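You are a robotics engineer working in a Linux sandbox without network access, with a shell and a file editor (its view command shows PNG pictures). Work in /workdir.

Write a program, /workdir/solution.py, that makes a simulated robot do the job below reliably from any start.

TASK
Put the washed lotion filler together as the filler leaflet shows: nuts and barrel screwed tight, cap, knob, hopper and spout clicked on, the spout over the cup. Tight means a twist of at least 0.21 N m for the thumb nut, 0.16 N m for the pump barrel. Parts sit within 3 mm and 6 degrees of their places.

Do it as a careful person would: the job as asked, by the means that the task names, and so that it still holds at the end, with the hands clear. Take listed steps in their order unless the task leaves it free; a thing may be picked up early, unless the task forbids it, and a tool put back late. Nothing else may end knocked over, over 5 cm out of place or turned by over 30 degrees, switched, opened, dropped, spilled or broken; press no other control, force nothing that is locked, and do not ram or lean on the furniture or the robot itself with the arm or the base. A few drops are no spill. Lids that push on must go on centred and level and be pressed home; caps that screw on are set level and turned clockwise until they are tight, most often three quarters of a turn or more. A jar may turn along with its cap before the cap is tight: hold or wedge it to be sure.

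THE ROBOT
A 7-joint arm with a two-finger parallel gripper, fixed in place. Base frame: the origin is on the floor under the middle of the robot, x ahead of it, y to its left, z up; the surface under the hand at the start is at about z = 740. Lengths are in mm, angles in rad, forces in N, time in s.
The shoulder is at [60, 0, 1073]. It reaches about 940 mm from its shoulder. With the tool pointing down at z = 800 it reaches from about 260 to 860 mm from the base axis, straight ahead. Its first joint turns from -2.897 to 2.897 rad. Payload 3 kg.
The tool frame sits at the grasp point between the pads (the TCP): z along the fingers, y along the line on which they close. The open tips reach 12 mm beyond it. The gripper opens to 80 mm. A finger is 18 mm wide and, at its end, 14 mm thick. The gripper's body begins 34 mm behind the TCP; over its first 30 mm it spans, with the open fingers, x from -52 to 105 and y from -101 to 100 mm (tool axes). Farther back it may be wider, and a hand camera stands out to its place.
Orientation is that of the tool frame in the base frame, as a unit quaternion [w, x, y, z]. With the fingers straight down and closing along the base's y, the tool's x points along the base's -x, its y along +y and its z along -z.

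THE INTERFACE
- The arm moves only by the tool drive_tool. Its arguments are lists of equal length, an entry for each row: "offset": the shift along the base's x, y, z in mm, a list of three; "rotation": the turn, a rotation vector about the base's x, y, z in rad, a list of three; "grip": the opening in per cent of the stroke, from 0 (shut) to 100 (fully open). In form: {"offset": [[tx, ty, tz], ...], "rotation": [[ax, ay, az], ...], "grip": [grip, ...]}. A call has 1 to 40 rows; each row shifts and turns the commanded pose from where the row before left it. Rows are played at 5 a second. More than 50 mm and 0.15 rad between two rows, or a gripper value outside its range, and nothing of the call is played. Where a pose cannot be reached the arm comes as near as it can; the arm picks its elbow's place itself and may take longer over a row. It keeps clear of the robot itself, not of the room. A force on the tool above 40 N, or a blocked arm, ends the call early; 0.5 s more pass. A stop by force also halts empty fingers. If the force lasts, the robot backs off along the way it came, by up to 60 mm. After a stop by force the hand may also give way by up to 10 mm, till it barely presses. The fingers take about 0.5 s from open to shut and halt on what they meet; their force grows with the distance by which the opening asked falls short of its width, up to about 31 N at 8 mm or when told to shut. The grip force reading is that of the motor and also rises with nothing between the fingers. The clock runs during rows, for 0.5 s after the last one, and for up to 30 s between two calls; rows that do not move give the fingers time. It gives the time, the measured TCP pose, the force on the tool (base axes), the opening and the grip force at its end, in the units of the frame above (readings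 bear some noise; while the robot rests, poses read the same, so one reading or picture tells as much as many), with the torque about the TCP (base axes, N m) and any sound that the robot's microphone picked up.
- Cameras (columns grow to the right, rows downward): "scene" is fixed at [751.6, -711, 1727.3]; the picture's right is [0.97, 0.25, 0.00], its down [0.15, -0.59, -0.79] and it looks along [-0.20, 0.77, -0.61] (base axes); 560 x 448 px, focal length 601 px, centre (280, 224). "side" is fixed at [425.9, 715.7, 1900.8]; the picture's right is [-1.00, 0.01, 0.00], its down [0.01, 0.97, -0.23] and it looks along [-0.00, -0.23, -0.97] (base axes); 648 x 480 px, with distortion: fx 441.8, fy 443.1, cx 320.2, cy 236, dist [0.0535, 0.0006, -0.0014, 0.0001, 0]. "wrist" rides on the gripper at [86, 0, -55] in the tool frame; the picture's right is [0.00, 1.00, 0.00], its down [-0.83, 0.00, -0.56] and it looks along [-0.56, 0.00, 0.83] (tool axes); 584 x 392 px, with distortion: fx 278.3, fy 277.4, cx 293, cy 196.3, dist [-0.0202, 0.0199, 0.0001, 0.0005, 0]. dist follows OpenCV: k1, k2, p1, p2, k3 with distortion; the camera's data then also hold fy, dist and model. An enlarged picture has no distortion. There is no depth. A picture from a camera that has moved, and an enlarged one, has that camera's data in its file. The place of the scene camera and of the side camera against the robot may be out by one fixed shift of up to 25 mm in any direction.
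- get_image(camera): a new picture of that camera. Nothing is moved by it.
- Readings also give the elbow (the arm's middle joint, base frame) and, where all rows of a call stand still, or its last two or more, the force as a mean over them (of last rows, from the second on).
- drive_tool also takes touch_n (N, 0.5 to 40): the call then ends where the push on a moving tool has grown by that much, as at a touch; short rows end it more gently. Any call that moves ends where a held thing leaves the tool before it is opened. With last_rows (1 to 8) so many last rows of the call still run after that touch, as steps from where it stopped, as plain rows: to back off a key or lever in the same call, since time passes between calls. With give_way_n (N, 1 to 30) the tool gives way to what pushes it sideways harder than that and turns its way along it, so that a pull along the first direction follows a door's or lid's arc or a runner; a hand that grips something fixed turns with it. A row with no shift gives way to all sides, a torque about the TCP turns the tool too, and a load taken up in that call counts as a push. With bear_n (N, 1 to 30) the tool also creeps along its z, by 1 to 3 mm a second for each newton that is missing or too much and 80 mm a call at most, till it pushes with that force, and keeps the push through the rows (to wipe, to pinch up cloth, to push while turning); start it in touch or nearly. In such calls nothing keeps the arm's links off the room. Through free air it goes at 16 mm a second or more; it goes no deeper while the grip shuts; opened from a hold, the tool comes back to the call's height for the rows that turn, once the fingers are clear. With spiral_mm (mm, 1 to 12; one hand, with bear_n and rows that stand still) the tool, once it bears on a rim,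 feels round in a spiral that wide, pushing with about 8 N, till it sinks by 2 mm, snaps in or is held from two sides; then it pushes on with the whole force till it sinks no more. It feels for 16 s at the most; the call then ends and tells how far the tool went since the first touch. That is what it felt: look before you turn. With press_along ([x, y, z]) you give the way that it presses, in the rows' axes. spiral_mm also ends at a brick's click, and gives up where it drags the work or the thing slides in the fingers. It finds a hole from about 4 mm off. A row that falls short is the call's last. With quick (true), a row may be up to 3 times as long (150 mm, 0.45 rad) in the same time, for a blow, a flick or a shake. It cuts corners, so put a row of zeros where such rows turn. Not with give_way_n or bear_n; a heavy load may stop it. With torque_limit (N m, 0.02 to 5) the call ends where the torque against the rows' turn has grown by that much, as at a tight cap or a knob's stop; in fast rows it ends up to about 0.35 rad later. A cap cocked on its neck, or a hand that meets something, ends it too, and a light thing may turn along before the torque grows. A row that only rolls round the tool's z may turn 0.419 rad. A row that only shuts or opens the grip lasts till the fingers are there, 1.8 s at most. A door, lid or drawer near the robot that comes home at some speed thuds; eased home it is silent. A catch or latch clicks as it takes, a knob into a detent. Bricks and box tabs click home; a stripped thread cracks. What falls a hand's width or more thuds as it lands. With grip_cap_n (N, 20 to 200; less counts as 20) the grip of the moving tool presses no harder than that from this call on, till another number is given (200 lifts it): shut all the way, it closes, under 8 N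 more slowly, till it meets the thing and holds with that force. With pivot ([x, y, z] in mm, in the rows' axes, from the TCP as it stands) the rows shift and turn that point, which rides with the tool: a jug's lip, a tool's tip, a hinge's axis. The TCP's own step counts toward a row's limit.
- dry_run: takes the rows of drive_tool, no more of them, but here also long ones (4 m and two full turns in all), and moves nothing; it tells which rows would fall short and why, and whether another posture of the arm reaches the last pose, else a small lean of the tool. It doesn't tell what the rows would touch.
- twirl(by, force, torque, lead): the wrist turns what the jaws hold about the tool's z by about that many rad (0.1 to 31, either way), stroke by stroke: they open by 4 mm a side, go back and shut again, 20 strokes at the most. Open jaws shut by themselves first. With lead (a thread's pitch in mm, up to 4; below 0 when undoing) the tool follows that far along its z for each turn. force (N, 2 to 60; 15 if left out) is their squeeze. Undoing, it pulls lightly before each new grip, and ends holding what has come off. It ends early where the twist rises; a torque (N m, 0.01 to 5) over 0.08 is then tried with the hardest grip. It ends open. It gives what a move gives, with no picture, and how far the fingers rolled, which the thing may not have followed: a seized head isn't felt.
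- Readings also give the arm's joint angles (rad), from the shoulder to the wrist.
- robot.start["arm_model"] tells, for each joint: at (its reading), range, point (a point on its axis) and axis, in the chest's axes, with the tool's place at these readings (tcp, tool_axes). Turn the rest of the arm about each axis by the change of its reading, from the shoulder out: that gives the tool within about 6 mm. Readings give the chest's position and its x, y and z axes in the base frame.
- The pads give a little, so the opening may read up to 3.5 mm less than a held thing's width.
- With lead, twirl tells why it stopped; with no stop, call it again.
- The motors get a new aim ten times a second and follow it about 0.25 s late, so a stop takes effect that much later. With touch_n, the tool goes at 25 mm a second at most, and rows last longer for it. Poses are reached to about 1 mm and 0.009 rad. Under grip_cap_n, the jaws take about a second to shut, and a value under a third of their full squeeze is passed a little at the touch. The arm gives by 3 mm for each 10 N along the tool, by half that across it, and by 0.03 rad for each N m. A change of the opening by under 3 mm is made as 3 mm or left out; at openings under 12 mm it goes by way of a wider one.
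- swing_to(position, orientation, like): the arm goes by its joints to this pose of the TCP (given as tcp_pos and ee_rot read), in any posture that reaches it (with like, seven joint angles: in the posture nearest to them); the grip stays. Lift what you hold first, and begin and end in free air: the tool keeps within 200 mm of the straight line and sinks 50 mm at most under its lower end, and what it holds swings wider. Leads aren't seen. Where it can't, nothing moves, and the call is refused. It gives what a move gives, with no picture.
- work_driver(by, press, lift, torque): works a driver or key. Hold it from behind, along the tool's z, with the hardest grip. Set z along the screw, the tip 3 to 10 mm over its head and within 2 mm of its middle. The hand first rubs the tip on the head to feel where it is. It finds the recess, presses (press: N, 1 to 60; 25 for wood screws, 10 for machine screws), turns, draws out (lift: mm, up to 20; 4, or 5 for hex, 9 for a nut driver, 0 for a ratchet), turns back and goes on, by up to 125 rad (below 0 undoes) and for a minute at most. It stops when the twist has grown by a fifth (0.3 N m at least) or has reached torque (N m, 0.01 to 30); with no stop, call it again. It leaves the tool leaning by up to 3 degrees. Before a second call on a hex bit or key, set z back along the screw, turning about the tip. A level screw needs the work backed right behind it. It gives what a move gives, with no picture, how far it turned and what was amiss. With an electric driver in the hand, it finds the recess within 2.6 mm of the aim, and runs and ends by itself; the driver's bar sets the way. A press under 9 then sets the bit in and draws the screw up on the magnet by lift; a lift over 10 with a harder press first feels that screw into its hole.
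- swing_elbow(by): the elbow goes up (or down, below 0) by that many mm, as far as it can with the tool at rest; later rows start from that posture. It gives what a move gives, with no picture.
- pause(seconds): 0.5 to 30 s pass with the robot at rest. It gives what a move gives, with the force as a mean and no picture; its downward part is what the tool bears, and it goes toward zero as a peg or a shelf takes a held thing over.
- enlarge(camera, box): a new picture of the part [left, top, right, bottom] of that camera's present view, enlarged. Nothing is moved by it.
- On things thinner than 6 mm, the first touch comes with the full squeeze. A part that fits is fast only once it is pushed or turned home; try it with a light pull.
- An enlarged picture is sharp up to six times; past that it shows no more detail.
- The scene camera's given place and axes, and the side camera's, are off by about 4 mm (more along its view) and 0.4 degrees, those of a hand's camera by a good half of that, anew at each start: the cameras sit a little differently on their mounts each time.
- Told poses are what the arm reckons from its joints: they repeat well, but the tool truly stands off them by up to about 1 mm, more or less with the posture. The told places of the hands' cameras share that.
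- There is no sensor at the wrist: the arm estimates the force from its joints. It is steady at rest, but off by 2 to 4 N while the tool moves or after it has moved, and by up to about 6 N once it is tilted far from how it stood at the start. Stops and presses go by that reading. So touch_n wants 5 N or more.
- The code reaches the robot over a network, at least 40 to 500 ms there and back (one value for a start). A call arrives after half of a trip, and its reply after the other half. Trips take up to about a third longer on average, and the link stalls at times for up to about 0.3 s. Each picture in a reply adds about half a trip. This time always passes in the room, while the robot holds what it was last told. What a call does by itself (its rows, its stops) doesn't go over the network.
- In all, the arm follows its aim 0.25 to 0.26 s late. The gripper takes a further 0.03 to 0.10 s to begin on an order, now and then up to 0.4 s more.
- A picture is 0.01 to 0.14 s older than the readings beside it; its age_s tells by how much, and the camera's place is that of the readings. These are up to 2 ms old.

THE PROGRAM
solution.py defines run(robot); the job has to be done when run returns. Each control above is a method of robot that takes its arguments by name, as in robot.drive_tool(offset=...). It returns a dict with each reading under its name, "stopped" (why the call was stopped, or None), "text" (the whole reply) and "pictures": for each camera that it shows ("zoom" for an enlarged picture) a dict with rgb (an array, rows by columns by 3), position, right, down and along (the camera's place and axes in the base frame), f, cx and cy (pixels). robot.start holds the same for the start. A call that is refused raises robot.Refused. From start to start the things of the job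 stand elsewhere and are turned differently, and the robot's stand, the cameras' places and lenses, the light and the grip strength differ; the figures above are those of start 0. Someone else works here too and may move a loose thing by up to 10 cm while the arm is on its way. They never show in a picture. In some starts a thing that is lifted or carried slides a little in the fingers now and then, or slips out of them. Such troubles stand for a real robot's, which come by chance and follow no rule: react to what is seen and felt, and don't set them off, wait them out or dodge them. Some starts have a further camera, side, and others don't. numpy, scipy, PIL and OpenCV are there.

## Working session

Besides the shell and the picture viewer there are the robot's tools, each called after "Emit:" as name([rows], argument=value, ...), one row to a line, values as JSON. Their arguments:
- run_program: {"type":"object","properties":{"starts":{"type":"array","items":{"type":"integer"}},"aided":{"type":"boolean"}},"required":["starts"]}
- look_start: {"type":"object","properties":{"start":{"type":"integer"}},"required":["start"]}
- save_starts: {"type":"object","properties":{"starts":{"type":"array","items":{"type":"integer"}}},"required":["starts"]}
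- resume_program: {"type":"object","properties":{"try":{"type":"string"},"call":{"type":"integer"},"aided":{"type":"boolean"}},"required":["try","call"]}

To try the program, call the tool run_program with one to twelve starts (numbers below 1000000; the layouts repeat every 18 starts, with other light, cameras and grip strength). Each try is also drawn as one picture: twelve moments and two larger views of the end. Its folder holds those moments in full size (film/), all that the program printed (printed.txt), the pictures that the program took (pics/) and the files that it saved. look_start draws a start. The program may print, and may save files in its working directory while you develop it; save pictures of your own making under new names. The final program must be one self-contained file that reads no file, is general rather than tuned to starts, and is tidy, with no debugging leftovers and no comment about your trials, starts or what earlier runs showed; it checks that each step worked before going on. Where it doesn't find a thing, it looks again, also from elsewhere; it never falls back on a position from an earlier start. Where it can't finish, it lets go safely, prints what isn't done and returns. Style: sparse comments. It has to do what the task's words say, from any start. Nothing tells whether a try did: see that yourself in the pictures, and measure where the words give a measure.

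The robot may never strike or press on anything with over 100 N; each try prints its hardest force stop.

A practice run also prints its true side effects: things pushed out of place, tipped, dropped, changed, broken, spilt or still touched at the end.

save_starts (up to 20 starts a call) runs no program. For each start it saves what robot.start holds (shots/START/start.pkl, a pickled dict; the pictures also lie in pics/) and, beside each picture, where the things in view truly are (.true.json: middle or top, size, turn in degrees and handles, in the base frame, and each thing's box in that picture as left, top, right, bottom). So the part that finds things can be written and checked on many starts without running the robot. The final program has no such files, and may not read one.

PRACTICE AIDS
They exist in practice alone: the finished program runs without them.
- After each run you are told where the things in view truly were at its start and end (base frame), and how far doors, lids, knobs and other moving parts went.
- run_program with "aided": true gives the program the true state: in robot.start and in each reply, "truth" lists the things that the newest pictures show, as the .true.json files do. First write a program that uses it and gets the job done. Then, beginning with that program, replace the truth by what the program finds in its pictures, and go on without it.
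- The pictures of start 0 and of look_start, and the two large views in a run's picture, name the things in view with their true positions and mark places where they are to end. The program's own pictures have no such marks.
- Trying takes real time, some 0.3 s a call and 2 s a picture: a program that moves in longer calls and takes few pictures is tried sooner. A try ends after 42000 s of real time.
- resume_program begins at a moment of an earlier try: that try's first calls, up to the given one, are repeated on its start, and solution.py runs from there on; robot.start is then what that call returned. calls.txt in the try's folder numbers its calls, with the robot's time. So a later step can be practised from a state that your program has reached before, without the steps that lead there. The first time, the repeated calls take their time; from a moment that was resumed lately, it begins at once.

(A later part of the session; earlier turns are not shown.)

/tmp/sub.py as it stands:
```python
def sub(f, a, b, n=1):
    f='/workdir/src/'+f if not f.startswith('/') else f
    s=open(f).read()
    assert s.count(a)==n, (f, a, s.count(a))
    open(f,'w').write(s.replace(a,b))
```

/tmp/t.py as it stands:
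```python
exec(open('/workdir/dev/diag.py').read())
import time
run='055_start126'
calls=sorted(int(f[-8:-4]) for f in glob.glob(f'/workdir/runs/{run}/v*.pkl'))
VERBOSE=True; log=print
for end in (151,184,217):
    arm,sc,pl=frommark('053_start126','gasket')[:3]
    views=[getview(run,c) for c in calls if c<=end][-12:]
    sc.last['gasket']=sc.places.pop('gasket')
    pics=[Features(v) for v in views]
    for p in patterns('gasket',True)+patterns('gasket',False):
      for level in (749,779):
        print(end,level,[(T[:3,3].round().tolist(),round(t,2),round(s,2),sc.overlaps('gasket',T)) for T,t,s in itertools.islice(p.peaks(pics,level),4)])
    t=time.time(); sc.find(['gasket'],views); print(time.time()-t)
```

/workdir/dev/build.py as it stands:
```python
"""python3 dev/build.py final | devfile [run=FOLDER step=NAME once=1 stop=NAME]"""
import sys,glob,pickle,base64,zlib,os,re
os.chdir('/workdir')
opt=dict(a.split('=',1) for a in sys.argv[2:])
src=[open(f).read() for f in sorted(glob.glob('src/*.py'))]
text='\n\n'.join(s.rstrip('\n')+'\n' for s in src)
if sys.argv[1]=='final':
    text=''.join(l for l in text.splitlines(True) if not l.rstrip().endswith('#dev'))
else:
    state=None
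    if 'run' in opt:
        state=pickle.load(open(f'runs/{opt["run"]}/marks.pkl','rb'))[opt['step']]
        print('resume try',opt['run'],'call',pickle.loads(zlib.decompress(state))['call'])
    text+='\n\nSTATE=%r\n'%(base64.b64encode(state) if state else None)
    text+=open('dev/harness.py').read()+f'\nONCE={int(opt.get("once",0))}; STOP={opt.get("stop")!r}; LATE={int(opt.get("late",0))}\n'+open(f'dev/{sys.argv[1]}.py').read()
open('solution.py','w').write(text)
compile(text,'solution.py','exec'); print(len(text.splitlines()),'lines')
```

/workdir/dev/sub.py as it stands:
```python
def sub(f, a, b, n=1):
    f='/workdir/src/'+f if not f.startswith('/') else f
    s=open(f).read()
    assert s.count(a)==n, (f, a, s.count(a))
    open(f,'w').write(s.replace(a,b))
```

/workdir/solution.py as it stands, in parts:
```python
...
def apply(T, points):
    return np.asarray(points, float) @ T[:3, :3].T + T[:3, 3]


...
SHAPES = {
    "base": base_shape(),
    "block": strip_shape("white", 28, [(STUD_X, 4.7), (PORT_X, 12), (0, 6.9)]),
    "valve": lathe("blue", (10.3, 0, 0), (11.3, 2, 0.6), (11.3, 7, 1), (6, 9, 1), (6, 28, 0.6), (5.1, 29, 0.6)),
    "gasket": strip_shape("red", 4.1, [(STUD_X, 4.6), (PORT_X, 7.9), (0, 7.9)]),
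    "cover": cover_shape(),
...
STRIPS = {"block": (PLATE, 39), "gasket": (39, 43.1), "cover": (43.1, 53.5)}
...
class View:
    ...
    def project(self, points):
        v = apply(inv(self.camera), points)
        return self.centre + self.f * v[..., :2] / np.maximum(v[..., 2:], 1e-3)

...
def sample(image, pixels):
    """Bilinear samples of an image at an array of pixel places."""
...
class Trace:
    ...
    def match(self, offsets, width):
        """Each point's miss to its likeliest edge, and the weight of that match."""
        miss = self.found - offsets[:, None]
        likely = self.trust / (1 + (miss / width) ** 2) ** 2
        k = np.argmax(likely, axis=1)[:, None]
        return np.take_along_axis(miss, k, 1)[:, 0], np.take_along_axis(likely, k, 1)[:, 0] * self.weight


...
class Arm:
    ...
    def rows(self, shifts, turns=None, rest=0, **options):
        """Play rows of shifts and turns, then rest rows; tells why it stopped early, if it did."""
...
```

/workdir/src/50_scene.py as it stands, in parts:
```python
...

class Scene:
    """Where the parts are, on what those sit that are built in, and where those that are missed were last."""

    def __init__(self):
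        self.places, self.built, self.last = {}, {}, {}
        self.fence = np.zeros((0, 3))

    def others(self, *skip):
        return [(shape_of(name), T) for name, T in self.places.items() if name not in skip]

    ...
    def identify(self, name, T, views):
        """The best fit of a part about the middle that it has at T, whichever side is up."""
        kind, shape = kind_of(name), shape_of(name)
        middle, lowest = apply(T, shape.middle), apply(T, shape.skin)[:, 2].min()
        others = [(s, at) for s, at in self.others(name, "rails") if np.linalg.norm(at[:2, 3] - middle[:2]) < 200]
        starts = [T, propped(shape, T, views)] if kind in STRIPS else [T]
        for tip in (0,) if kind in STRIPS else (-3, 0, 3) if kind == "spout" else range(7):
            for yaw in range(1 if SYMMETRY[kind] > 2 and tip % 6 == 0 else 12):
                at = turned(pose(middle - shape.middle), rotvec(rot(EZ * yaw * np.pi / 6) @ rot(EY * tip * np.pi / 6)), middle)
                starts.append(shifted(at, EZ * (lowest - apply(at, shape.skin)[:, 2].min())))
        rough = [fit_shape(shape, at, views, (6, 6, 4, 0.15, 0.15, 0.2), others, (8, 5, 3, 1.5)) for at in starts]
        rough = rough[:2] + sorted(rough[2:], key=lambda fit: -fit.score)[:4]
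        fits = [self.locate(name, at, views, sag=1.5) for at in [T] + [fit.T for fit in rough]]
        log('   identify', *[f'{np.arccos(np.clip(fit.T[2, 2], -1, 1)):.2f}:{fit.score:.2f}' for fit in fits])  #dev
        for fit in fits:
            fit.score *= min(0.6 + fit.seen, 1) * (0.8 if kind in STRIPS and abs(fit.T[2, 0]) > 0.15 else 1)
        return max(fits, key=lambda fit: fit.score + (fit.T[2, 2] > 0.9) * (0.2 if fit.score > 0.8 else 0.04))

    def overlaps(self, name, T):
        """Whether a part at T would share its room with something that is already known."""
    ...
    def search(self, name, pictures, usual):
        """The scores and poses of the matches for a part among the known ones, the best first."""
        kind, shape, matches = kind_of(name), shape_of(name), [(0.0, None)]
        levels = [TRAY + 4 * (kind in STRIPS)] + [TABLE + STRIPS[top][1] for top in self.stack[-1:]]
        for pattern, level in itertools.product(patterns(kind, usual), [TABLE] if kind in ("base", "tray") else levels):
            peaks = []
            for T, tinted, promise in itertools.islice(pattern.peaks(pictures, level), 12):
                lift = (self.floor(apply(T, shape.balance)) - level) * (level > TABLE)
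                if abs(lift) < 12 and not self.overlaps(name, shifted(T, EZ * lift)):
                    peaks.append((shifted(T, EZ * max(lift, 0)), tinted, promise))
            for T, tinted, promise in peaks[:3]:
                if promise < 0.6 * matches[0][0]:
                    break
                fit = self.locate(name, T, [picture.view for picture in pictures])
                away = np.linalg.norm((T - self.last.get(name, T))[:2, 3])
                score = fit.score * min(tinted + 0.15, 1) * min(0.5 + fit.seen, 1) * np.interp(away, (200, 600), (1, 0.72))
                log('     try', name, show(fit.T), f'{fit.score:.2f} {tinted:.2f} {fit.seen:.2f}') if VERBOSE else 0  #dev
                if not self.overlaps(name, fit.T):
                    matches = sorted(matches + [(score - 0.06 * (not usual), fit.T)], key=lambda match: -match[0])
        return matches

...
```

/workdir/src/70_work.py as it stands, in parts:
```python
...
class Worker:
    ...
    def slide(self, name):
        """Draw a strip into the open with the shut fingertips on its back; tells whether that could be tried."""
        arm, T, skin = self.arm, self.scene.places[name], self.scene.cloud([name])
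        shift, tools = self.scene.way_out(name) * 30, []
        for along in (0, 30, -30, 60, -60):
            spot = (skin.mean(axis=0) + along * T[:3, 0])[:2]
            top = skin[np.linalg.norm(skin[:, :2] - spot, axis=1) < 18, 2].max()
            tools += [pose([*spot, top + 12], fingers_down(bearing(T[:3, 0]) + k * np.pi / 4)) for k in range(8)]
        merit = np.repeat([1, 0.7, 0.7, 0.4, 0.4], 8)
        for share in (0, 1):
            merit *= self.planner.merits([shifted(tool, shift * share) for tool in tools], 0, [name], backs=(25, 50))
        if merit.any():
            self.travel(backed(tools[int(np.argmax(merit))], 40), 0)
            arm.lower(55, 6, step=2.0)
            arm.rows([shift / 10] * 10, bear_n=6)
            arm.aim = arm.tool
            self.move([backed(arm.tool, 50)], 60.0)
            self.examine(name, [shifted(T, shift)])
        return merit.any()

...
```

```bash
cd /workdir; export OMP_NUM_THREADS=1; python3 - <<'E'
exec(open('/workdir/dev/sub.py').read())
sub('50_scene.py','''class Scene:
''','''def redness(T, views):
    """The share of a gasket at the pose T that looks red."""
    light = np.vstack([sample(view.light, view.project(apply(T, SHAPES["gasket"].skin))) for view in views])
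    return np.mean(light[:, 0] > 1.6 * light[:, 1])


class Scene:
''')
sub('50_scene.py','''            fit.score *= min(0.6 + fit.seen, 1) * (0.8 if kind in STRIPS and abs(fit.T[2, 0]) > 0.15 else 1)
''','''            fit.score *= min(0.6 + fit.seen, 1) * (0.8 if kind in STRIPS and abs(fit.T[2, 0]) > 0.15 else 1)
            if kind == "gasket" and views:
                fit.score *= min(2.5 * redness(fit.T, views), 1)
''')
sub('50_scene.py','''                if not self.overlaps(name, fit.T):
                    matches = sorted(matches + [(score - 0.06 * (not usual), fit.T)], key=lambda match: -match[0])
''','''                if self.overlaps(name, fit.T):
                    score = min(score, 0.4 * (kind in STRIPS))
                matches = sorted(matches + [(score - 0.06 * (not usual), fit.T)], key=lambda match: -match[0])
''')
sub('70_work.py','arm.rows([shift / 10] * 10, bear_n=6)','arm.rows([shift / 40] * 40, bear_n=7)')
E
python3 /tmp/t.py 2>&1 | grep doubt | cut -c1-200; python3 dev/build.py job run=053_start126 step=gasket late=1 stop=cover; sed -i 's/^SHIFTS = .*/SHIFTS = (0, 6, -6)/' solution.py
```

```text
  doubtful gasket 0.40 [223.2  585.61 753.  ] z[  0.   0. 100.] yaw-45.4 | 0.28 [153.36 687.06 744.99] z[  0.   0. 100.] yaw136.0 |
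  doubtful gasket 0.40 [223.43 585.04 753.  ] z[  0.   0. 100.] yaw-45.5 |
  doubtful gasket 0.40 [222.45 585.61 753.02] z[  0.   0. 100.] yaw-42.9 | 0.40 [157.23 685.36 753.  ] z[  0.   0. 100.] yaw-45.0 |
resume try 053_start126 call 123
2300 lines
```

Emit:
resume_program(try="053_start126", call=137, aided=true)

```text
start 126: the program ran to its end; ended at 506 s after 119 calls; force stops 0; side effects: none; picture: runs/056_start126/film.png
truly, at the start (base frame, mm): filler base middle [361.0, 452.0, 777.0], turned -46.0 degrees; valve block middle [213.0, 739.0, 759.0], turned -45.0 degrees; check valve middle [-35.0, 633.0, 759.0], turned 179.0 degrees; check valve middle [46.0, 601.0, 759.0], turned 134.0 degrees; gasket middle [103.0, 629.0, 755.0], turned -45.0 degrees; port cover middle [158.0, 684.0, 766.0], turned -45.0 degrees; piston middle [576.0, 221.0, 812.0], turned -45.0 degrees; dose collar middle [602.0, 112.0, 753.0], turned -135.0 degrees; drip cup middle [415.0, 220.0, 756.0], turned -117.0 degrees; hopper lid middle [501.0, 309.0, 760.0], turned -5.0 degrees; thumb nut middle [74.0, 553.0, 753.0], turned -45.0 degrees; thumb nut middle [213.0, 385.0, 748.0], turned -146.0 degrees; pump barrel middle [647.0, 292.0, 792.0], turned -45.0 degrees; barrel cap middle [498.0, 143.0, 754.0], turned -45.0 degrees; plunger knob middle [534.0, 97.0, 758.0], turned 118.0 degrees; spout middle [657.0, 210.0, 754.0], turned 82.0 degrees
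truly, at the end (base frame, mm): filler base middle [361.0, 452.0, 777.0], turned -46.0 degrees; valve block middle [390.0, 480.0, 765.0], turned -46.0 degrees; check valve middle [429.0, 441.0, 777.0], turned 168.0 degrees; check valve middle [351.0, 520.0, 777.0], turned 113.0 degrees; gasket middle [389.0, 480.0, 781.0], turned -46.0 degrees; port cover middle [159.0, 685.0, 766.0], turned -45.0 degrees; piston middle [576.0, 221.0, 812.0], turned -45.0 degrees; dose collar middle [602.0, 112.0, 753.0], turned -135.0 degrees; drip cup middle [415.0, 220.0, 756.0], turned -117.0 degrees; hopper lid middle [501.0, 309.0, 760.0], turned -5.0 degrees; thumb nut middle [74.0, 553.0, 753.0], turned -45.0 degrees; thumb nut middle [213.0, 385.0, 748.0], turned -146.0 degrees; pump barrel middle [647.0, 292.0, 792.0], turned -45.0 degrees; barrel cap middle [498.0, 143.0, 754.0], turned -45.0 degrees; plunger knob middle [534.0, 97.0, 758.0], turned 118.0 degrees; spout middle [657.0, 210.0, 754.0], turned 82.0 degrees
[123] gasket: the gasket is not to be seen
[239] Stopped: dev stop. Not done: cover, nut 1, nut 2, barrel, piston, cap, collar, knob, cup, spout, hopper, lid.
end 242 calls 506 s, cpu 41
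```

```bash
cd /workdir
python3 dev/build.py job
```

```text
2300 lines
```

Emit:
run_program(starts=[148,149,150,151,152,153,154,155,156,157,158,159], aided=true)

```text
start 148: the program ran to its end; ended at 2330 s after 946 calls; force stops 0; side effects: none; picture: runs/057_start148/film.png
truly, at the start (base frame, mm): filler base middle [381.0, 467.0, 777.0], turned -53.0 degrees; valve block middle [221.0, 728.0, 759.0], turned -45.0 degrees; check valve middle [-31.0, 645.0, 759.0], turned 93.0 degrees; check valve middle [41.0, 604.0, 759.0], turned 143.0 degrees; gasket middle [111.0, 617.0, 755.0], turned -45.0 degrees; port cover middle [166.0, 672.0, 766.0], turned -45.0 degrees; piston middle [578.0, 225.0, 812.0], turned -46.0 degrees; dose collar middle [587.0, 128.0, 753.0], turned 145.0 degrees; drip cup middle [435.0, 214.0, 756.0], turned -46.0 degrees; hopper lid middle [510.0, 288.0, 760.0], turned -46.0 degrees; thumb nut middle [54.0, 536.0, 753.0], turned 14.0 degrees; thumb nut middle [220.0, 382.0, 748.0], turned 69.0 degrees; pump barrel middle [630.0, 256.0, 764.0], turned 104.0 degrees; barrel cap middle [500.0, 121.0, 754.0], turned 65.0 degrees; plunger knob middle [580.0, 65.0, 758.0], turned -46.0 degrees; spout middle [686.0, 158.0, 752.0], turned -95.0 degrees
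truly, at the end (base frame, mm): filler base middle [380.0, 466.0, 777.0], turned -53.0 degrees; valve block middle [413.0, 490.0, 765.0], turned -54.0 degrees; check valve middle [446.0, 446.0, 777.0], turned 75.0 degrees; check valve middle [380.0, 534.0, 777.0], turned 118.0 degrees; gasket middle [413.0, 490.0, 781.0], turned -53.0 degrees; port cover middle [414.0, 490.0, 796.0], turned -53.0 degrees; piston middle [413.0, 490.0, 872.0], turned -17.0 degrees; dose collar middle [413.0, 489.0, 902.0], turned -155.0 degrees; drip cup middle [385.0, 401.0, 762.0], turned -25.0 degrees; hopper lid middle [381.0, 533.0, 911.0], turned -128.0 degrees; thumb nut middle [472.0, 410.0, 801.0], turned -52.0 degrees; thumb nut middle [353.0, 570.0, 801.0], turned 67.0 degrees; pump barrel middle [414.0, 490.0, 841.0], turned -10.0 degrees; barrel cap middle [414.0, 490.0, 885.0], turned 114.0 degrees; plunger knob middle [413.0, 490.0, 939.0], turned -5.0 degrees; spout middle [419.0, 425.0, 827.0], turned -53.0 degrees
[655] spout: the fingers shut to 26 mm on the spout
[708] spout: there is no hold on the spout
end 946 calls 2330 s, cpu 205

start 149: the program ran to its end; ended at 2121 s after 857 calls; force stops 0; side effects: none; picture: runs/057_start149/film.png
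truly, at the start (base frame, mm): filler base middle [567.0, 162.0, 777.0], turned -95.0 degrees; valve block middle [669.0, 482.0, 759.0], turned -85.0 degrees; check valve middle [436.0, 553.0, 759.0], turned -100.0 degrees; check valve middle [437.0, 498.0, 759.0], turned -85.0 degrees; gasket middle [514.0, 470.0, 755.0], turned -85.0 degrees; port cover middle [591.0, 476.0, 766.0], turned -85.0 degrees; piston middle [563.0, -148.0, 812.0], turned -90.0 degrees; dose collar middle [579.0, -202.0, 753.0], turned 3.0 degrees; drip cup middle [453.0, -56.0, 756.0], turned -90.0 degrees; hopper lid middle [535.0, -36.0, 760.0], turned -50.0 degrees; thumb nut middle [443.0, 430.0, 753.0], turned -85.0 degrees; thumb nut middle [430.0, 216.0, 748.0], turned 104.0 degrees; pump barrel middle [666.0, -177.0, 764.0], turned -160.0 degrees; barrel cap middle [453.0, -198.0, 754.0], turned 52.0 degrees; plunger knob middle [523.0, -230.0, 758.0], turned -1.0 degrees; spout middle [660.0, -294.0, 755.0], turned -107.0 degrees
truly, at the end (base frame, mm): filler base middle [567.0, 162.0, 777.0], turned -95.0 degrees; valve block middle [606.0, 158.0, 765.0], turned -96.0 degrees; check valve middle [612.0, 212.0, 777.0], turned -137.0 degrees; check valve middle [601.0, 103.0, 777.0], turned -112.0 degrees; gasket middle [606.0, 158.0, 781.0], turned -95.0 degrees; port cover middle [606.0, 158.0, 796.0], turned -95.0 degrees; piston middle [605.0, 158.0, 872.0], turned -64.0 degrees; dose collar middle [605.0, 158.0, 902.0], turned -35.0 degrees; drip cup middle [526.0, 110.0, 762.0], turned -66.0 degrees; hopper lid middle [611.0, 212.0, 911.0], turned 13.0 degrees; thumb nut middle [597.0, 58.0, 801.0], turned 174.0 degrees; thumb nut middle [616.0, 258.0, 801.0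], turned 89.0 degrees; pump barrel middle [606.0, 158.0, 841.0], turned -131.0 degrees; barrel cap middle [606.0, 158.0, 885.0], turned 99.0 degrees; plunger knob middle [605.0, 158.0, 939.0], turned 32.0 degrees; spout middle [566.0, 106.0, 827.0], turned -95.0 degrees
[102] valve 2: the valve 2 is not where it was
[466] barrel: the barrel is not where it was
end 857 calls 2121 s, cpu 105

start 150: the program ran to its end; ended at 2159 s after 815 calls; force stops 1, the hardest at 40 N; side effects: none; picture: runs/057_start150/film.png
truly, at the start (base frame, mm): filler base middle [511.0, 204.0, 777.0], turned 37.0 degrees; valve block middle [678.0, 540.0, 759.0], turned -83.0 degrees; check valve middle [440.0, 586.0, 759.0], turned -179.0 degrees; check valve middle [425.0, 530.0, 759.0], turned 165.0 degrees; gasket middle [523.0, 522.0, 755.0], turned -83.0 degrees; port cover middle [601.0, 531.0, 766.0], turned -83.0 degrees; piston middle [563.0, -98.0, 812.0], turned -90.0 degrees; dose collar middle [586.0, -215.0, 753.0], turned 38.0 degrees; drip cup middle [453.0, -6.0, 756.0], turned -90.0 degrees; hopper lid middle [558.0, -6.0, 760.0], turned -90.0 degrees; thumb nut middle [454.0, 479.0, 753.0], turned -83.0 degrees; thumb nut middle [470.0, 390.0, 753.0], turned 103.0 degrees; pump barrel middle [641.0, -89.0, 764.0], turned 36.0 degrees; barrel cap middle [453.0, -98.0, 754.0], turned -90.0 degrees; plunger knob middle [456.0, -229.0, 758.0], turned -91.0 degrees; spout middle [627.0, -161.0, 754.0], turned -180.0 degrees
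truly, at the end (base frame, mm): filler base middle [510.0, 204.0, 777.0], turned 37.0 degrees; valve block middle [487.0, 237.0, 765.0], turned 38.0 degrees; check valve middle [443.0, 203.0, 777.0], turned 141.0 degrees; check valve middle [530.0, 270.0, 777.0], turned 151.0 degrees; gasket middle [486.0, 236.0, 781.0], turned -143.0 degrees; port cover middle [487.0, 236.0, 796.0], turned 37.0 degrees; piston middle [486.0, 237.0, 872.0], turned -57.0 degrees; dose collar middle [486.0, 236.0, 902.0], turned -19.0 degrees; drip cup middle [575.0, 209.0, 762.0], turned -142.0 degrees; hopper lid middle [442.0, 202.0, 911.0], turned -62.0 degrees; thumb nut middle [407.0, 176.0, 801.0], turned -129.0 degrees; thumb nut middle [566.0, 297.0, 801.0], turned 24.0 degrees; pump barrel middle [487.0, 236.0, 841.0], turned 130.0 degrees; barrel cap middle [487.0, 236.0, 885.0], turned -52.0 degrees; plunger knob middle [486.0, 237.0, 939.0], turned -38.0 degrees; spout middle [530.0, 304.0, 827.0], turned -180.0 degrees
[611] spout: the arm stopped on its way: stopped in row 5: the force on the tool passed its limit at 40 N (the readings are from after the stop); the commanded pose is now the measured one
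[651] spout: the arm stopped on its way: stopped in row 6: the force on the tool changed by as much as was asked; the commanded pose now lies on the row's line, as far along as the tool got
[681] spout: the arm stopped on its way: stopped in row 7: the force on the tool changed by as much as was asked; the commanded pose now lies on the row's line, as far along as the tool got
[711] spout: the arm stopped on its way: stopped in row 7: the force on the tool changed by as much as was asked; the commanded pose now lies on the row's line, as far along as the tool got
end 815 calls 2159 s, cpu 124

start 151: the program ran to its end; ended at 1771 s after 783 calls; force stops 0; side effects: none; picture: runs/057_start151/film.png
truly, at the start (base frame, mm): filler base middle [369.0, 516.0, 777.0], turned -52.0 degrees; valve block middle [214.0, 801.0, 759.0], turned -50.0 degrees; check valve middle [-3.0, 738.0, 759.0], turned -51.0 degrees; check valve middle [1.0, 665.0, 759.0], turned -109.0 degrees; gasket middle [95.0, 699.0, 755.0], turned -50.0 degrees; port cover middle [155.0, 750.0, 766.0], turned -50.0 degrees; piston middle [589.0, 274.0, 812.0], turned -47.0 degrees; dose collar middle [627.0, 183.0, 753.0], turned -47.0 degrees; drip cup middle [454.0, 260.0, 756.0], turned -132.0 degrees; hopper lid middle [522.0, 337.0, 760.0], turned -47.0 degrees; thumb nut middle [61.0, 626.0, 753.0], turned -50.0 degrees; thumb nut middle [181.0, 498.0, 748.0], turned 104.0 degrees; pump barrel middle [644.0, 327.0, 764.0], turned 72.0 degrees; barrel cap middle [509.0, 198.0, 754.0], turned -47.0 degrees; plunger knob middle [611.0, 133.0, 758.0], turned -67.0 degrees; spout middle [689.0, 217.0, 754.0], turned -169.0 degrees
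truly, at the end (base frame, mm): filler base middle [368.0, 516.0, 777.0], turned -53.0 degrees; valve block middle [400.0, 540.0, 765.0], turned -53.0 degrees; check valve middle [433.0, 497.0, 777.0], turned -78.0 degrees; check valve middle [365.0, 584.0, 777.0], turned -136.0 degrees; gasket middle [400.0, 540.0, 781.0], turned -53.0 degrees; port cover middle [399.0, 540.0, 796.0], turned -52.0 degrees; piston middle [399.0, 540.0, 872.0], turned -22.0 degrees; dose collar middle [399.0, 540.0, 902.0], turned -104.0 degrees; drip cup middle [374.0, 450.0, 762.0], turned -114.0 degrees; hopper lid middle [366.0, 584.0, 911.0], turned -116.0 degrees; thumb nut middle [461.0, 461.0, 801.0], turned -96.0 degrees; thumb nut middle [339.0, 619.0, 801.0], turned 88.0 degrees; pump barrel middle [399.0, 540.0, 841.0], turned 176.0 degrees; barrel cap middle [399.0, 540.0, 885.0], turned -11.0 degrees; plunger knob middle [399.0, 540.0, 939.0], turned -26.0 degrees; spout middle [405.0, 476.0, 827.0], turned -52.0 degrees
[623] spout: the spout is not home
end 783 calls 1771 s, cpu 112

start 152: the program ran to its end; ended at 1778 s after 707 calls; force stops 0; side effects: none; picture: runs/057_start152/film.png
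truly, at the start (base frame, mm): filler base middle [325.0, 470.0, 777.0], turned 65.0 degrees; valve block middle [237.0, 801.0, 759.0], turned -49.0 degrees; check valve middle [-2.0, 725.0, 759.0], turned -49.0 degrees; check valve middle [17.0, 667.0, 759.0], turned 25.0 degrees; gasket middle [120.0, 699.0, 755.0], turned -49.0 degrees; port cover middle [179.0, 750.0, 766.0], turned -49.0 degrees; piston middle [573.0, 293.0, 812.0], turned -45.0 degrees; dose collar middle [601.0, 158.0, 753.0], turned 119.0 degrees; drip cup middle [440.0, 262.0, 756.0], turned 45.0 degrees; hopper lid middle [518.0, 371.0, 760.0], turned 42.0 degrees; thumb nut middle [70.0, 640.0, 753.0], turned 107.0 degrees; thumb nut middle [255.0, 609.0, 751.0], turned -172.0 degrees; pump barrel middle [626.0, 351.0, 764.0], turned 86.0 degrees; barrel cap middle [496.0, 216.0, 754.0], turned -45.0 degrees; plunger knob middle [539.0, 174.0, 758.0], turned 45.0 degrees; spout middle [653.0, 265.0, 754.0], turned 27.0 degrees
truly, at the end (base frame, mm): filler base middle [324.0, 470.0, 777.0], turned 65.0 degrees; valve block middle [288.0, 487.0, 765.0], turned 65.0 degrees; check valve middle [264.0, 438.0, 777.0], turned -95.0 degrees; check valve middle [311.0, 537.0, 777.0], turned -3.0 degrees; gasket middle [288.0, 487.0, 781.0], turned -115.0 degrees; port cover middle [287.0, 488.0, 796.0], turned 65.0 degrees; piston middle [287.0, 488.0, 872.0], turned -14.0 degrees; dose collar middle [287.0, 488.0, 902.0], turned -129.0 degrees; drip cup middle [379.0, 505.0, 762.0], turned -9.0 degrees; hopper lid middle [264.0, 438.0, 911.0], turned 71.0 degrees; thumb nut middle [245.0, 397.0, 801.0], turned 63.0 degrees; thumb nut middle [330.0, 578.0, 801.0], turned 100.0 degrees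; pump barrel middle [287.0, 488.0, 841.0], turned -22.0 degrees; barrel cap middle [287.0, 488.0, 885.0], turned 3.0 degrees; plunger knob middle [287.0, 488.0, 939.0], turned 84.0 degrees; spout middle [342.0, 524.0, 827.0], turned 66.0 degrees
end 707 calls 1778 s, cpu 91

start 153: the program ran to its end; ended at 2067 s after 851 calls; force stops 0; side effects: none; picture: runs/057_start153/film.png
truly, at the start (base frame, mm): filler base middle [381.0, 485.0, 777.0], turned -135.0 degrees; valve block middle [243.0, 850.0, 759.0], turned -42.0 degrees; check valve middle [19.0, 752.0, 759.0], turned 72.0 degrees; check valve middle [65.0, 701.0, 759.0], turned -42.0 degrees; gasket middle [139.0, 734.0, 755.0], turned -42.0 degrees; port cover middle [191.0, 792.0, 766.0], turned -42.0 degrees; piston middle [604.0, 339.0, 812.0], turned -44.0 degrees; dose collar middle [631.0, 268.0, 753.0], turned 35.0 degrees; drip cup middle [461.0, 324.0, 756.0], turned -44.0 degrees; hopper lid middle [559.0, 390.0, 760.0], turned -11.0 degrees; thumb nut middle [116.0, 656.0, 753.0], turned -42.0 degrees; thumb nut middle [322.0, 648.0, 748.0], turned 22.0 degrees; pump barrel middle [692.0, 361.0, 764.0], turned 46.0 degrees; barrel cap middle [527.0, 260.0, 754.0], turned -44.0 degrees; plunger knob middle [607.0, 177.0, 758.0], turned -24.0 degrees; spout middle [676.0, 300.0, 754.0], turned 137.0 degrees
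truly, at the end (base frame, mm): filler base middle [382.0, 485.0, 777.0], turned -136.0 degrees; valve block middle [409.0, 457.0, 765.0], turned 44.0 degrees; check valve middle [370.0, 418.0, 777.0], turned 40.0 degrees; check valve middle [449.0, 495.0, 777.0], turned -75.0 degrees; gasket middle [409.0, 457.0, 781.0], turned -136.0 degrees; port cover middle [410.0, 456.0, 796.0], turned -136.0 degrees; piston middle [410.0, 456.0, 872.0], turned -10.0 degrees; dose collar middle [410.0, 456.0, 902.0], turned 65.0 degrees; drip cup middle [318.0, 472.0, 762.0], turned -67.0 degrees; hopper lid middle [449.0, 494.0, 911.0], turned 8.0 degrees; thumb nut middle [338.0, 387.0, 801.0], turned -85.0 degrees; thumb nut middle [481.0, 526.0, 801.0], turned -41.0 degrees; pump barrel middle [410.0, 456.0, 841.0], turned -22.0 degrees; barrel cap middle [410.0, 456.0, 885.0], turned -42.0 degrees; plunger knob middle [410.0, 456.0, 939.0], turned 12.0 degrees; spout middle [346.0, 442.0, 827.0], turned -136.0 degrees
[54] block: the block is not where it was
end 851 calls 2067 s, cpu 111

start 154: the program ran to its end; ended at 1916 s after 850 calls; force stops 0; side effects: none; picture: runs/057_start154/film.png
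truly, at the start (base frame, mm): filler base middle [335.0, 491.0, 777.0], turned -51.0 degrees; valve block middle [186.0, 763.0, 759.0], turned -45.0 degrees; check valve middle [-71.0, 669.0, 759.0], turned -107.0 degrees; check valve middle [-1.0, 624.0, 759.0], turned -45.0 degrees; gasket middle [76.0, 653.0, 755.0], turned -45.0 degrees; port cover middle [131.0, 708.0, 766.0], turned -45.0 degrees; piston middle [541.0, 244.0, 812.0], turned -51.0 degrees; dose collar middle [543.0, 142.0, 753.0], turned 95.0 degrees; drip cup middle [384.0, 246.0, 756.0], turned 94.0 degrees; hopper lid middle [454.0, 322.0, 760.0], turned 91.0 degrees; thumb nut middle [47.0, 576.0, 753.0], turned -45.0 degrees; thumb nut middle [184.0, 421.0, 748.0], turned -91.0 degrees; pump barrel middle [599.0, 285.0, 764.0], turned 82.0 degrees; barrel cap middle [456.0, 175.0, 754.0], turned -51.0 degrees; plunger knob middle [514.0, 103.0, 758.0], turned -51.0 degrees; spout middle [638.0, 202.0, 754.0], turned -171.0 degrees
truly, at the end (base frame, mm): filler base middle [334.0, 490.0, 777.0], turned -51.0 degrees; valve block middle [366.0, 515.0, 765.0], turned -51.0 degrees; check valve middle [332.0, 559.0, 777.0], turned -144.0 degrees; check valve middle [401.0, 473.0, 777.0], turned -79.0 degrees; gasket middle [365.0, 516.0, 781.0], turned -51.0 degrees; port cover middle [366.0, 515.0, 796.0], turned -51.0 degrees; piston middle [366.0, 516.0, 872.0], turned -27.0 degrees; dose collar middle [366.0, 515.0, 902.0], turned 142.0 degrees; drip cup middle [341.0, 425.0, 762.0], turned 111.0 degrees; hopper lid middle [332.0, 559.0, 911.0], turned 22.0 degrees; thumb nut middle [428.0, 437.0, 801.0], turned -142.0 degrees; thumb nut middle [303.0, 593.0, 801.0], turned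 -106.0 degrees; pump barrel middle [366.0, 515.0, 841.0], turned -16.0 degrees; barrel cap middle [366.0, 515.0, 885.0], turned 32.0 degrees; plunger knob middle [366.0, 516.0, 939.0], turned -14.0 degrees; spout middle [373.0, 451.0, 827.0], turned -52.0 degrees
[731] hopper: the hopper is not where it was
end 850 calls 1916 s, cpu 99

start 155: the program ran to its end; ended at 2076 s after 831 calls; force stops 0; side effects: none; picture: runs/057_start155/film.png
truly, at the start (base frame, mm): filler base middle [597.0, 113.0, 777.0], turned -92.0 degrees; valve block middle [655.0, 406.0, 759.0], turned -90.0 degrees; check valve middle [407.0, 524.0, 759.0], turned -67.0 degrees; check valve middle [422.0, 472.0, 759.0], turned 3.0 degrees; gasket middle [499.0, 406.0, 755.0], turned -90.0 degrees; port cover middle [577.0, 406.0, 766.0], turned -90.0 degrees; piston middle [563.0, -198.0, 812.0], turned -90.0 degrees; dose collar middle [505.0, -277.0, 753.0], turned 114.0 degrees; drip cup middle [455.0, -208.0, 756.0], turned 87.0 degrees; hopper lid middle [536.0, -104.0, 760.0], turned 143.0 degrees; thumb nut middle [425.0, 372.0, 753.0], turned -90.0 degrees; thumb nut middle [425.0, 306.0, 753.0], turned -90.0 degrees; pump barrel middle [663.0, -198.0, 792.0], turned -90.0 degrees; barrel cap middle [575.0, -283.0, 754.0], turned -30.0 degrees; plunger knob middle [453.0, -329.0, 758.0], turned 103.0 degrees; spout middle [636.0, -316.0, 756.0], turned -58.0 degrees
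truly, at the end (base frame, mm): filler base middle [595.0, 112.0, 777.0], turned -92.0 degrees; valve block middle [635.0, 109.0, 765.0], turned 87.0 degrees; check valve middle [632.0, 54.0, 777.0], turned -128.0 degrees; check valve middle [638.0, 164.0, 777.0], turned -21.0 degrees; gasket middle [634.0, 111.0, 781.0], turned -92.0 degrees; port cover middle [634.0, 110.0, 796.0], turned -92.0 degrees; piston middle [634.0, 110.0, 872.0], turned -48.0 degrees; dose collar middle [634.0, 109.0, 902.0], turned -162.0 degrees; drip cup middle [557.0, 59.0, 762.0], turned 122.0 degrees; hopper lid middle [636.0, 165.0, 911.0], turned 86.0 degrees; thumb nut middle [630.0, 10.0, 801.0], turned 173.0 degrees; thumb nut middle [639.0, 210.0, 801.0], turned -116.0 degrees; pump barrel middle [634.0, 110.0, 841.0], turned -28.0 degrees; barrel cap middle [634.0, 110.0, 885.0], turned 24.0 degrees; plunger knob middle [634.0, 110.0, 939.0], turned 151.0 degrees; spout middle [598.0, 56.0, 827.0], turned -93.0 degrees
[102] valve 2: the valve 2 is not where it was
end 831 calls 2076 s, cpu 109

start 156: the program ran to its end; ended at 1690 s after 739 calls; force stops 1, the hardest at 46 N; side effects: none; picture: runs/057_start156/film.png
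truly, at the start (base frame, mm): filler base middle [297.0, 454.0, 777.0], turned -44.0 degrees; valve block middle [210.0, 777.0, 759.0], turned -48.0 degrees; check valve middle [-28.0, 699.0, 759.0], turned -48.0 degrees; check valve middle [-3.0, 646.0, 759.0], turned 122.0 degrees; gasket middle [93.0, 673.0, 755.0], turned -48.0 degrees; port cover middle [152.0, 725.0, 766.0], turned -48.0 degrees; piston middle [556.0, 251.0, 812.0], turned -45.0 degrees; dose collar middle [628.0, 161.0, 753.0], turned 176.0 degrees; drip cup middle [425.0, 208.0, 756.0], turned 46.0 degrees; hopper lid middle [486.0, 275.0, 760.0], turned 50.0 degrees; thumb nut middle [31.0, 596.0, 753.0], turned 112.0 degrees; thumb nut middle [86.0, 522.0, 754.0], turned -152.0 degrees; pump barrel middle [592.0, 301.0, 764.0], turned -173.0 degrees; barrel cap middle [479.0, 173.0, 754.0], turned -45.0 degrees; plunger knob middle [559.0, 168.0, 758.0], turned 172.0 degrees; spout middle [671.0, 234.0, 778.0], turned -45.0 degrees
truly, at the end (base frame, mm): filler base middle [298.0, 453.0, 777.0], turned -45.0 degrees; valve block middle [325.0, 482.0, 765.0], turned -44.0 degrees; check valve middle [365.0, 444.0, 777.0], turned -55.0 degrees; check valve middle [286.0, 520.0, 777.0], turned 99.0 degrees; gasket middle [326.0, 482.0, 781.0], turned -44.0 degrees; port cover middle [326.0, 482.0, 796.0], turned -45.0 degrees; piston middle [326.0, 482.0, 872.0], turned -18.0 degrees; dose collar middle [326.0, 482.0, 902.0], turned 151.0 degrees; drip cup middle [311.0, 390.0, 762.0], turned 75.0 degrees; hopper lid middle [287.0, 521.0, 911.0], turned -15.0 degrees; thumb nut middle [397.0, 412.0, 801.0], turned 96.0 degrees; thumb nut middle [254.0, 552.0, 801.0], turned 147.0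 degrees; pump barrel middle [326.0, 482.0, 841.0], turned 15.0 degrees; barrel cap middle [326.0, 482.0, 885.0], turned 20.0 degrees; plunger knob middle [326.0, 482.0, 939.0], turned -151.0 degrees; spout middle [341.0, 419.0, 827.0], turned -44.0 degrees
[42] block: the block slipped out of the fingers
end 739 calls 1690 s, cpu 80

start 157: the program ran to its end; ended at 1987 s after 833 calls; force stops 0; side effects: none; picture: runs/057_start157/film.png
truly, at the start (base frame, mm): filler base middle [402.0, 551.0, 777.0], turned 133.0 degrees; valve block middle [207.0, 776.0, 759.0], turned -44.0 degrees; check valve middle [-12.0, 680.0, 759.0], turned -124.0 degrees; check valve middle [22.0, 635.0, 759.0], turned -44.0 degrees; gasket middle [98.0, 664.0, 755.0], turned -44.0 degrees; port cover middle [107.0, 767.0, 765.0], turned -46.0 degrees; piston middle [573.0, 293.0, 812.0], turned -45.0 degrees; dose collar middle [548.0, 144.0, 753.0], turned 28.0 degrees; drip cup middle [431.0, 281.0, 756.0], turned -45.0 degrees; hopper lid middle [505.0, 355.0, 760.0], turned -45.0 degrees; thumb nut middle [71.0, 587.0, 753.0], turned -44.0 degrees; thumb nut middle [208.0, 553.0, 751.0], turned -102.0 degrees; pump barrel middle [593.0, 345.0, 764.0], turned 40.0 degrees; barrel cap middle [496.0, 216.0, 754.0], turned -45.0 degrees; plunger knob middle [696.0, 260.0, 758.0], turned 91.0 degrees; spout middle [659.0, 308.0, 754.0], turned -134.0 degrees
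truly, at the end (base frame, mm): filler base middle [402.0, 549.0, 777.0], turned 133.0 degrees; valve block middle [372.0, 522.0, 765.0], turned -47.0 degrees; check valve middle [335.0, 562.0, 777.0], turned -140.0 degrees; check valve middle [410.0, 482.0, 777.0], turned -41.0 degrees; gasket middle [372.0, 522.0, 781.0], turned -47.0 degrees; port cover middle [372.0, 522.0, 796.0], turned 133.0 degrees; piston middle [372.0, 522.0, 872.0], turned -19.0 degrees; dose collar middle [372.0, 522.0, 902.0], turned 68.0 degrees; drip cup middle [390.0, 614.0, 762.0], turned -32.0 degrees; hopper lid middle [409.0, 482.0, 911.0], turned -8.0 degrees; thumb nut middle [441.0, 449.0, 801.0], turned -160.0 degrees; thumb nut middle [304.0, 595.0, 801.0], turned -142.0 degrees; pump barrel middle [372.0, 522.0, 841.0], turned -153.0 degrees; barrel cap middle [372.0, 522.0, 885.0], turned -21.0 degrees; plunger knob middle [372.0, 522.0, 939.0], turned 131.0 degrees; spout middle [360.0, 586.0, 827.0], turned 132.0 degrees
[719] hopper: the hopper slipped out of the fingers
end 833 calls 1987 s, cpu 110

start 158: the program ran to its end; ended at 1918 s after 789 calls; force stops 0; side effects: none; picture: runs/057_start158/film.png
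truly, at the start (base frame, mm): filler base middle [337.0, 481.0, 777.0], turned -46.0 degrees; valve block middle [171.0, 774.0, 759.0], turned -43.0 degrees; check valve middle [-59.0, 675.0, 759.0], turned -43.0 degrees; check valve middle [-1.0, 609.0, 759.0], turned -152.0 degrees; gasket middle [65.0, 660.0, 755.0], turned -43.0 degrees; port cover middle [118.0, 717.0, 766.0], turned -43.0 degrees; piston middle [548.0, 253.0, 812.0], turned -43.0 degrees; dose collar middle [568.0, 196.0, 753.0], turned 145.0 degrees; drip cup middle [401.0, 219.0, 756.0], turned -85.0 degrees; hopper lid middle [497.0, 336.0, 760.0], turned 140.0 degrees; thumb nut middle [32.0, 546.0, 754.0], turned -133.0 degrees; thumb nut middle [153.0, 444.0, 748.0], turned -137.0 degrees; pump barrel middle [639.0, 304.0, 764.0], turned -165.0 degrees; barrel cap middle [473.0, 173.0, 754.0], turned -43.0 degrees; plunger knob middle [540.0, 156.0, 758.0], turned 108.0 degrees; spout middle [663.0, 240.0, 778.0], turned -43.0 degrees
truly, at the end (base frame, mm): filler base middle [337.0, 480.0, 777.0], turned -46.0 degrees; valve block middle [366.0, 508.0, 765.0], turned -46.0 degrees; check valve middle [328.0, 547.0, 777.0], turned -70.0 degrees; check valve middle [404.0, 469.0, 777.0], turned -168.0 degrees; gasket middle [366.0, 508.0, 781.0], turned -46.0 degrees; port cover middle [366.0, 508.0, 796.0], turned -46.0 degrees; piston middle [366.0, 507.0, 872.0], turned -11.0 degrees; dose collar middle [366.0, 507.0, 902.0], turned -151.0 degrees; drip cup middle [351.0, 417.0, 762.0], turned -65.0 degrees; hopper lid middle [328.0, 547.0, 911.0], turned 43.0 degrees; thumb nut middle [436.0, 436.0, 801.0], turned 171.0 degrees; thumb nut middle [296.0, 580.0, 801.0],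 turned -146.0 degrees; pump barrel middle [366.0, 508.0, 841.0], turned 99.0 degrees; barrel cap middle [366.0, 508.0, 885.0], turned 11.0 degrees; plunger knob middle [366.0, 507.0, 939.0], turned 152.0 degrees; spout middle [380.0, 444.0, 827.0], turned -46.0 degrees
[420] barrel: the barrel is not where it was
end 789 calls 1918 s, cpu 86

start 159: the program ran to its end; ended at 1986 s after 880 calls; force stops 0; side effects: none; picture: runs/057_start159/film.png
truly, at the start (base frame, mm): filler base middle [472.0, 67.0, 777.0], turned -178.0 degrees; valve block middle [621.0, 379.0, 759.0], turned -87.0 degrees; check valve middle [382.0, 442.0, 759.0], turned 148.0 degrees; check valve middle [361.0, 394.0, 759.0], turned 54.0 degrees; gasket middle [466.0, 371.0, 755.0], turned -87.0 degrees; port cover middle [543.0, 375.0, 766.0], turned -87.0 degrees; piston middle [513.0, -248.0, 812.0], turned -90.0 degrees; dose collar middle [507.0, -304.0, 753.0], turned 15.0 degrees; drip cup middle [403.0, -156.0, 756.0], turned -90.0 degrees; hopper lid middle [508.0, -156.0, 760.0], turned -90.0 degrees; thumb nut middle [384.0, 323.0, 753.0], turned -148.0 degrees; thumb nut middle [430.0, 193.0, 748.0], turned -106.0 degrees; pump barrel middle [618.0, -259.0, 764.0], turned 139.0 degrees; barrel cap middle [395.0, -235.0, 754.0], turned -49.0 degrees; plunger knob middle [385.0, -352.0, 758.0], turned 109.0 degrees; spout middle [573.0, -349.0, 754.0], turned 123.0 degrees
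truly, at the end (base frame, mm): filler base middle [471.0, 67.0, 777.0], turned -178.0 degrees; valve block middle [471.0, 26.0, 765.0], turned -178.0 degrees; check valve middle [417.0, 25.0, 777.0], turned 98.0 degrees; check valve middle [526.0, 28.0, 777.0], turned 4.0 degrees; gasket middle [472.0, 27.0, 781.0], turned -178.0 degrees; port cover middle [472.0, 27.0, 796.0], turned -178.0 degrees; piston middle [472.0, 27.0, 872.0], turned -55.0 degrees; dose collar middle [472.0, 27.0, 902.0], turned 152.0 degrees; drip cup middle [415.0, 101.0, 762.0], turned 10.0 degrees; hopper lid middle [528.0, 30.0, 911.0], turned -75.0 degrees; thumb nut middle [372.0, 24.0, 801.0], turned 142.0 degrees; thumb nut middle [572.0, 30.0, 801.0], turned 171.0 degrees; pump barrel middle [472.0, 27.0, 841.0], turned -16.0 degrees; barrel cap middle [472.0, 27.0, 885.0], turned 24.0 degrees; plunger knob middle [472.0, 27.0, 939.0], turned -161.0 degrees; spout middle [417.0, 60.0, 827.0], turned 179.0 degrees
[612] spout: the arm stopped on its way: out of reach
end 880 calls 1986 s, cpu 166
```

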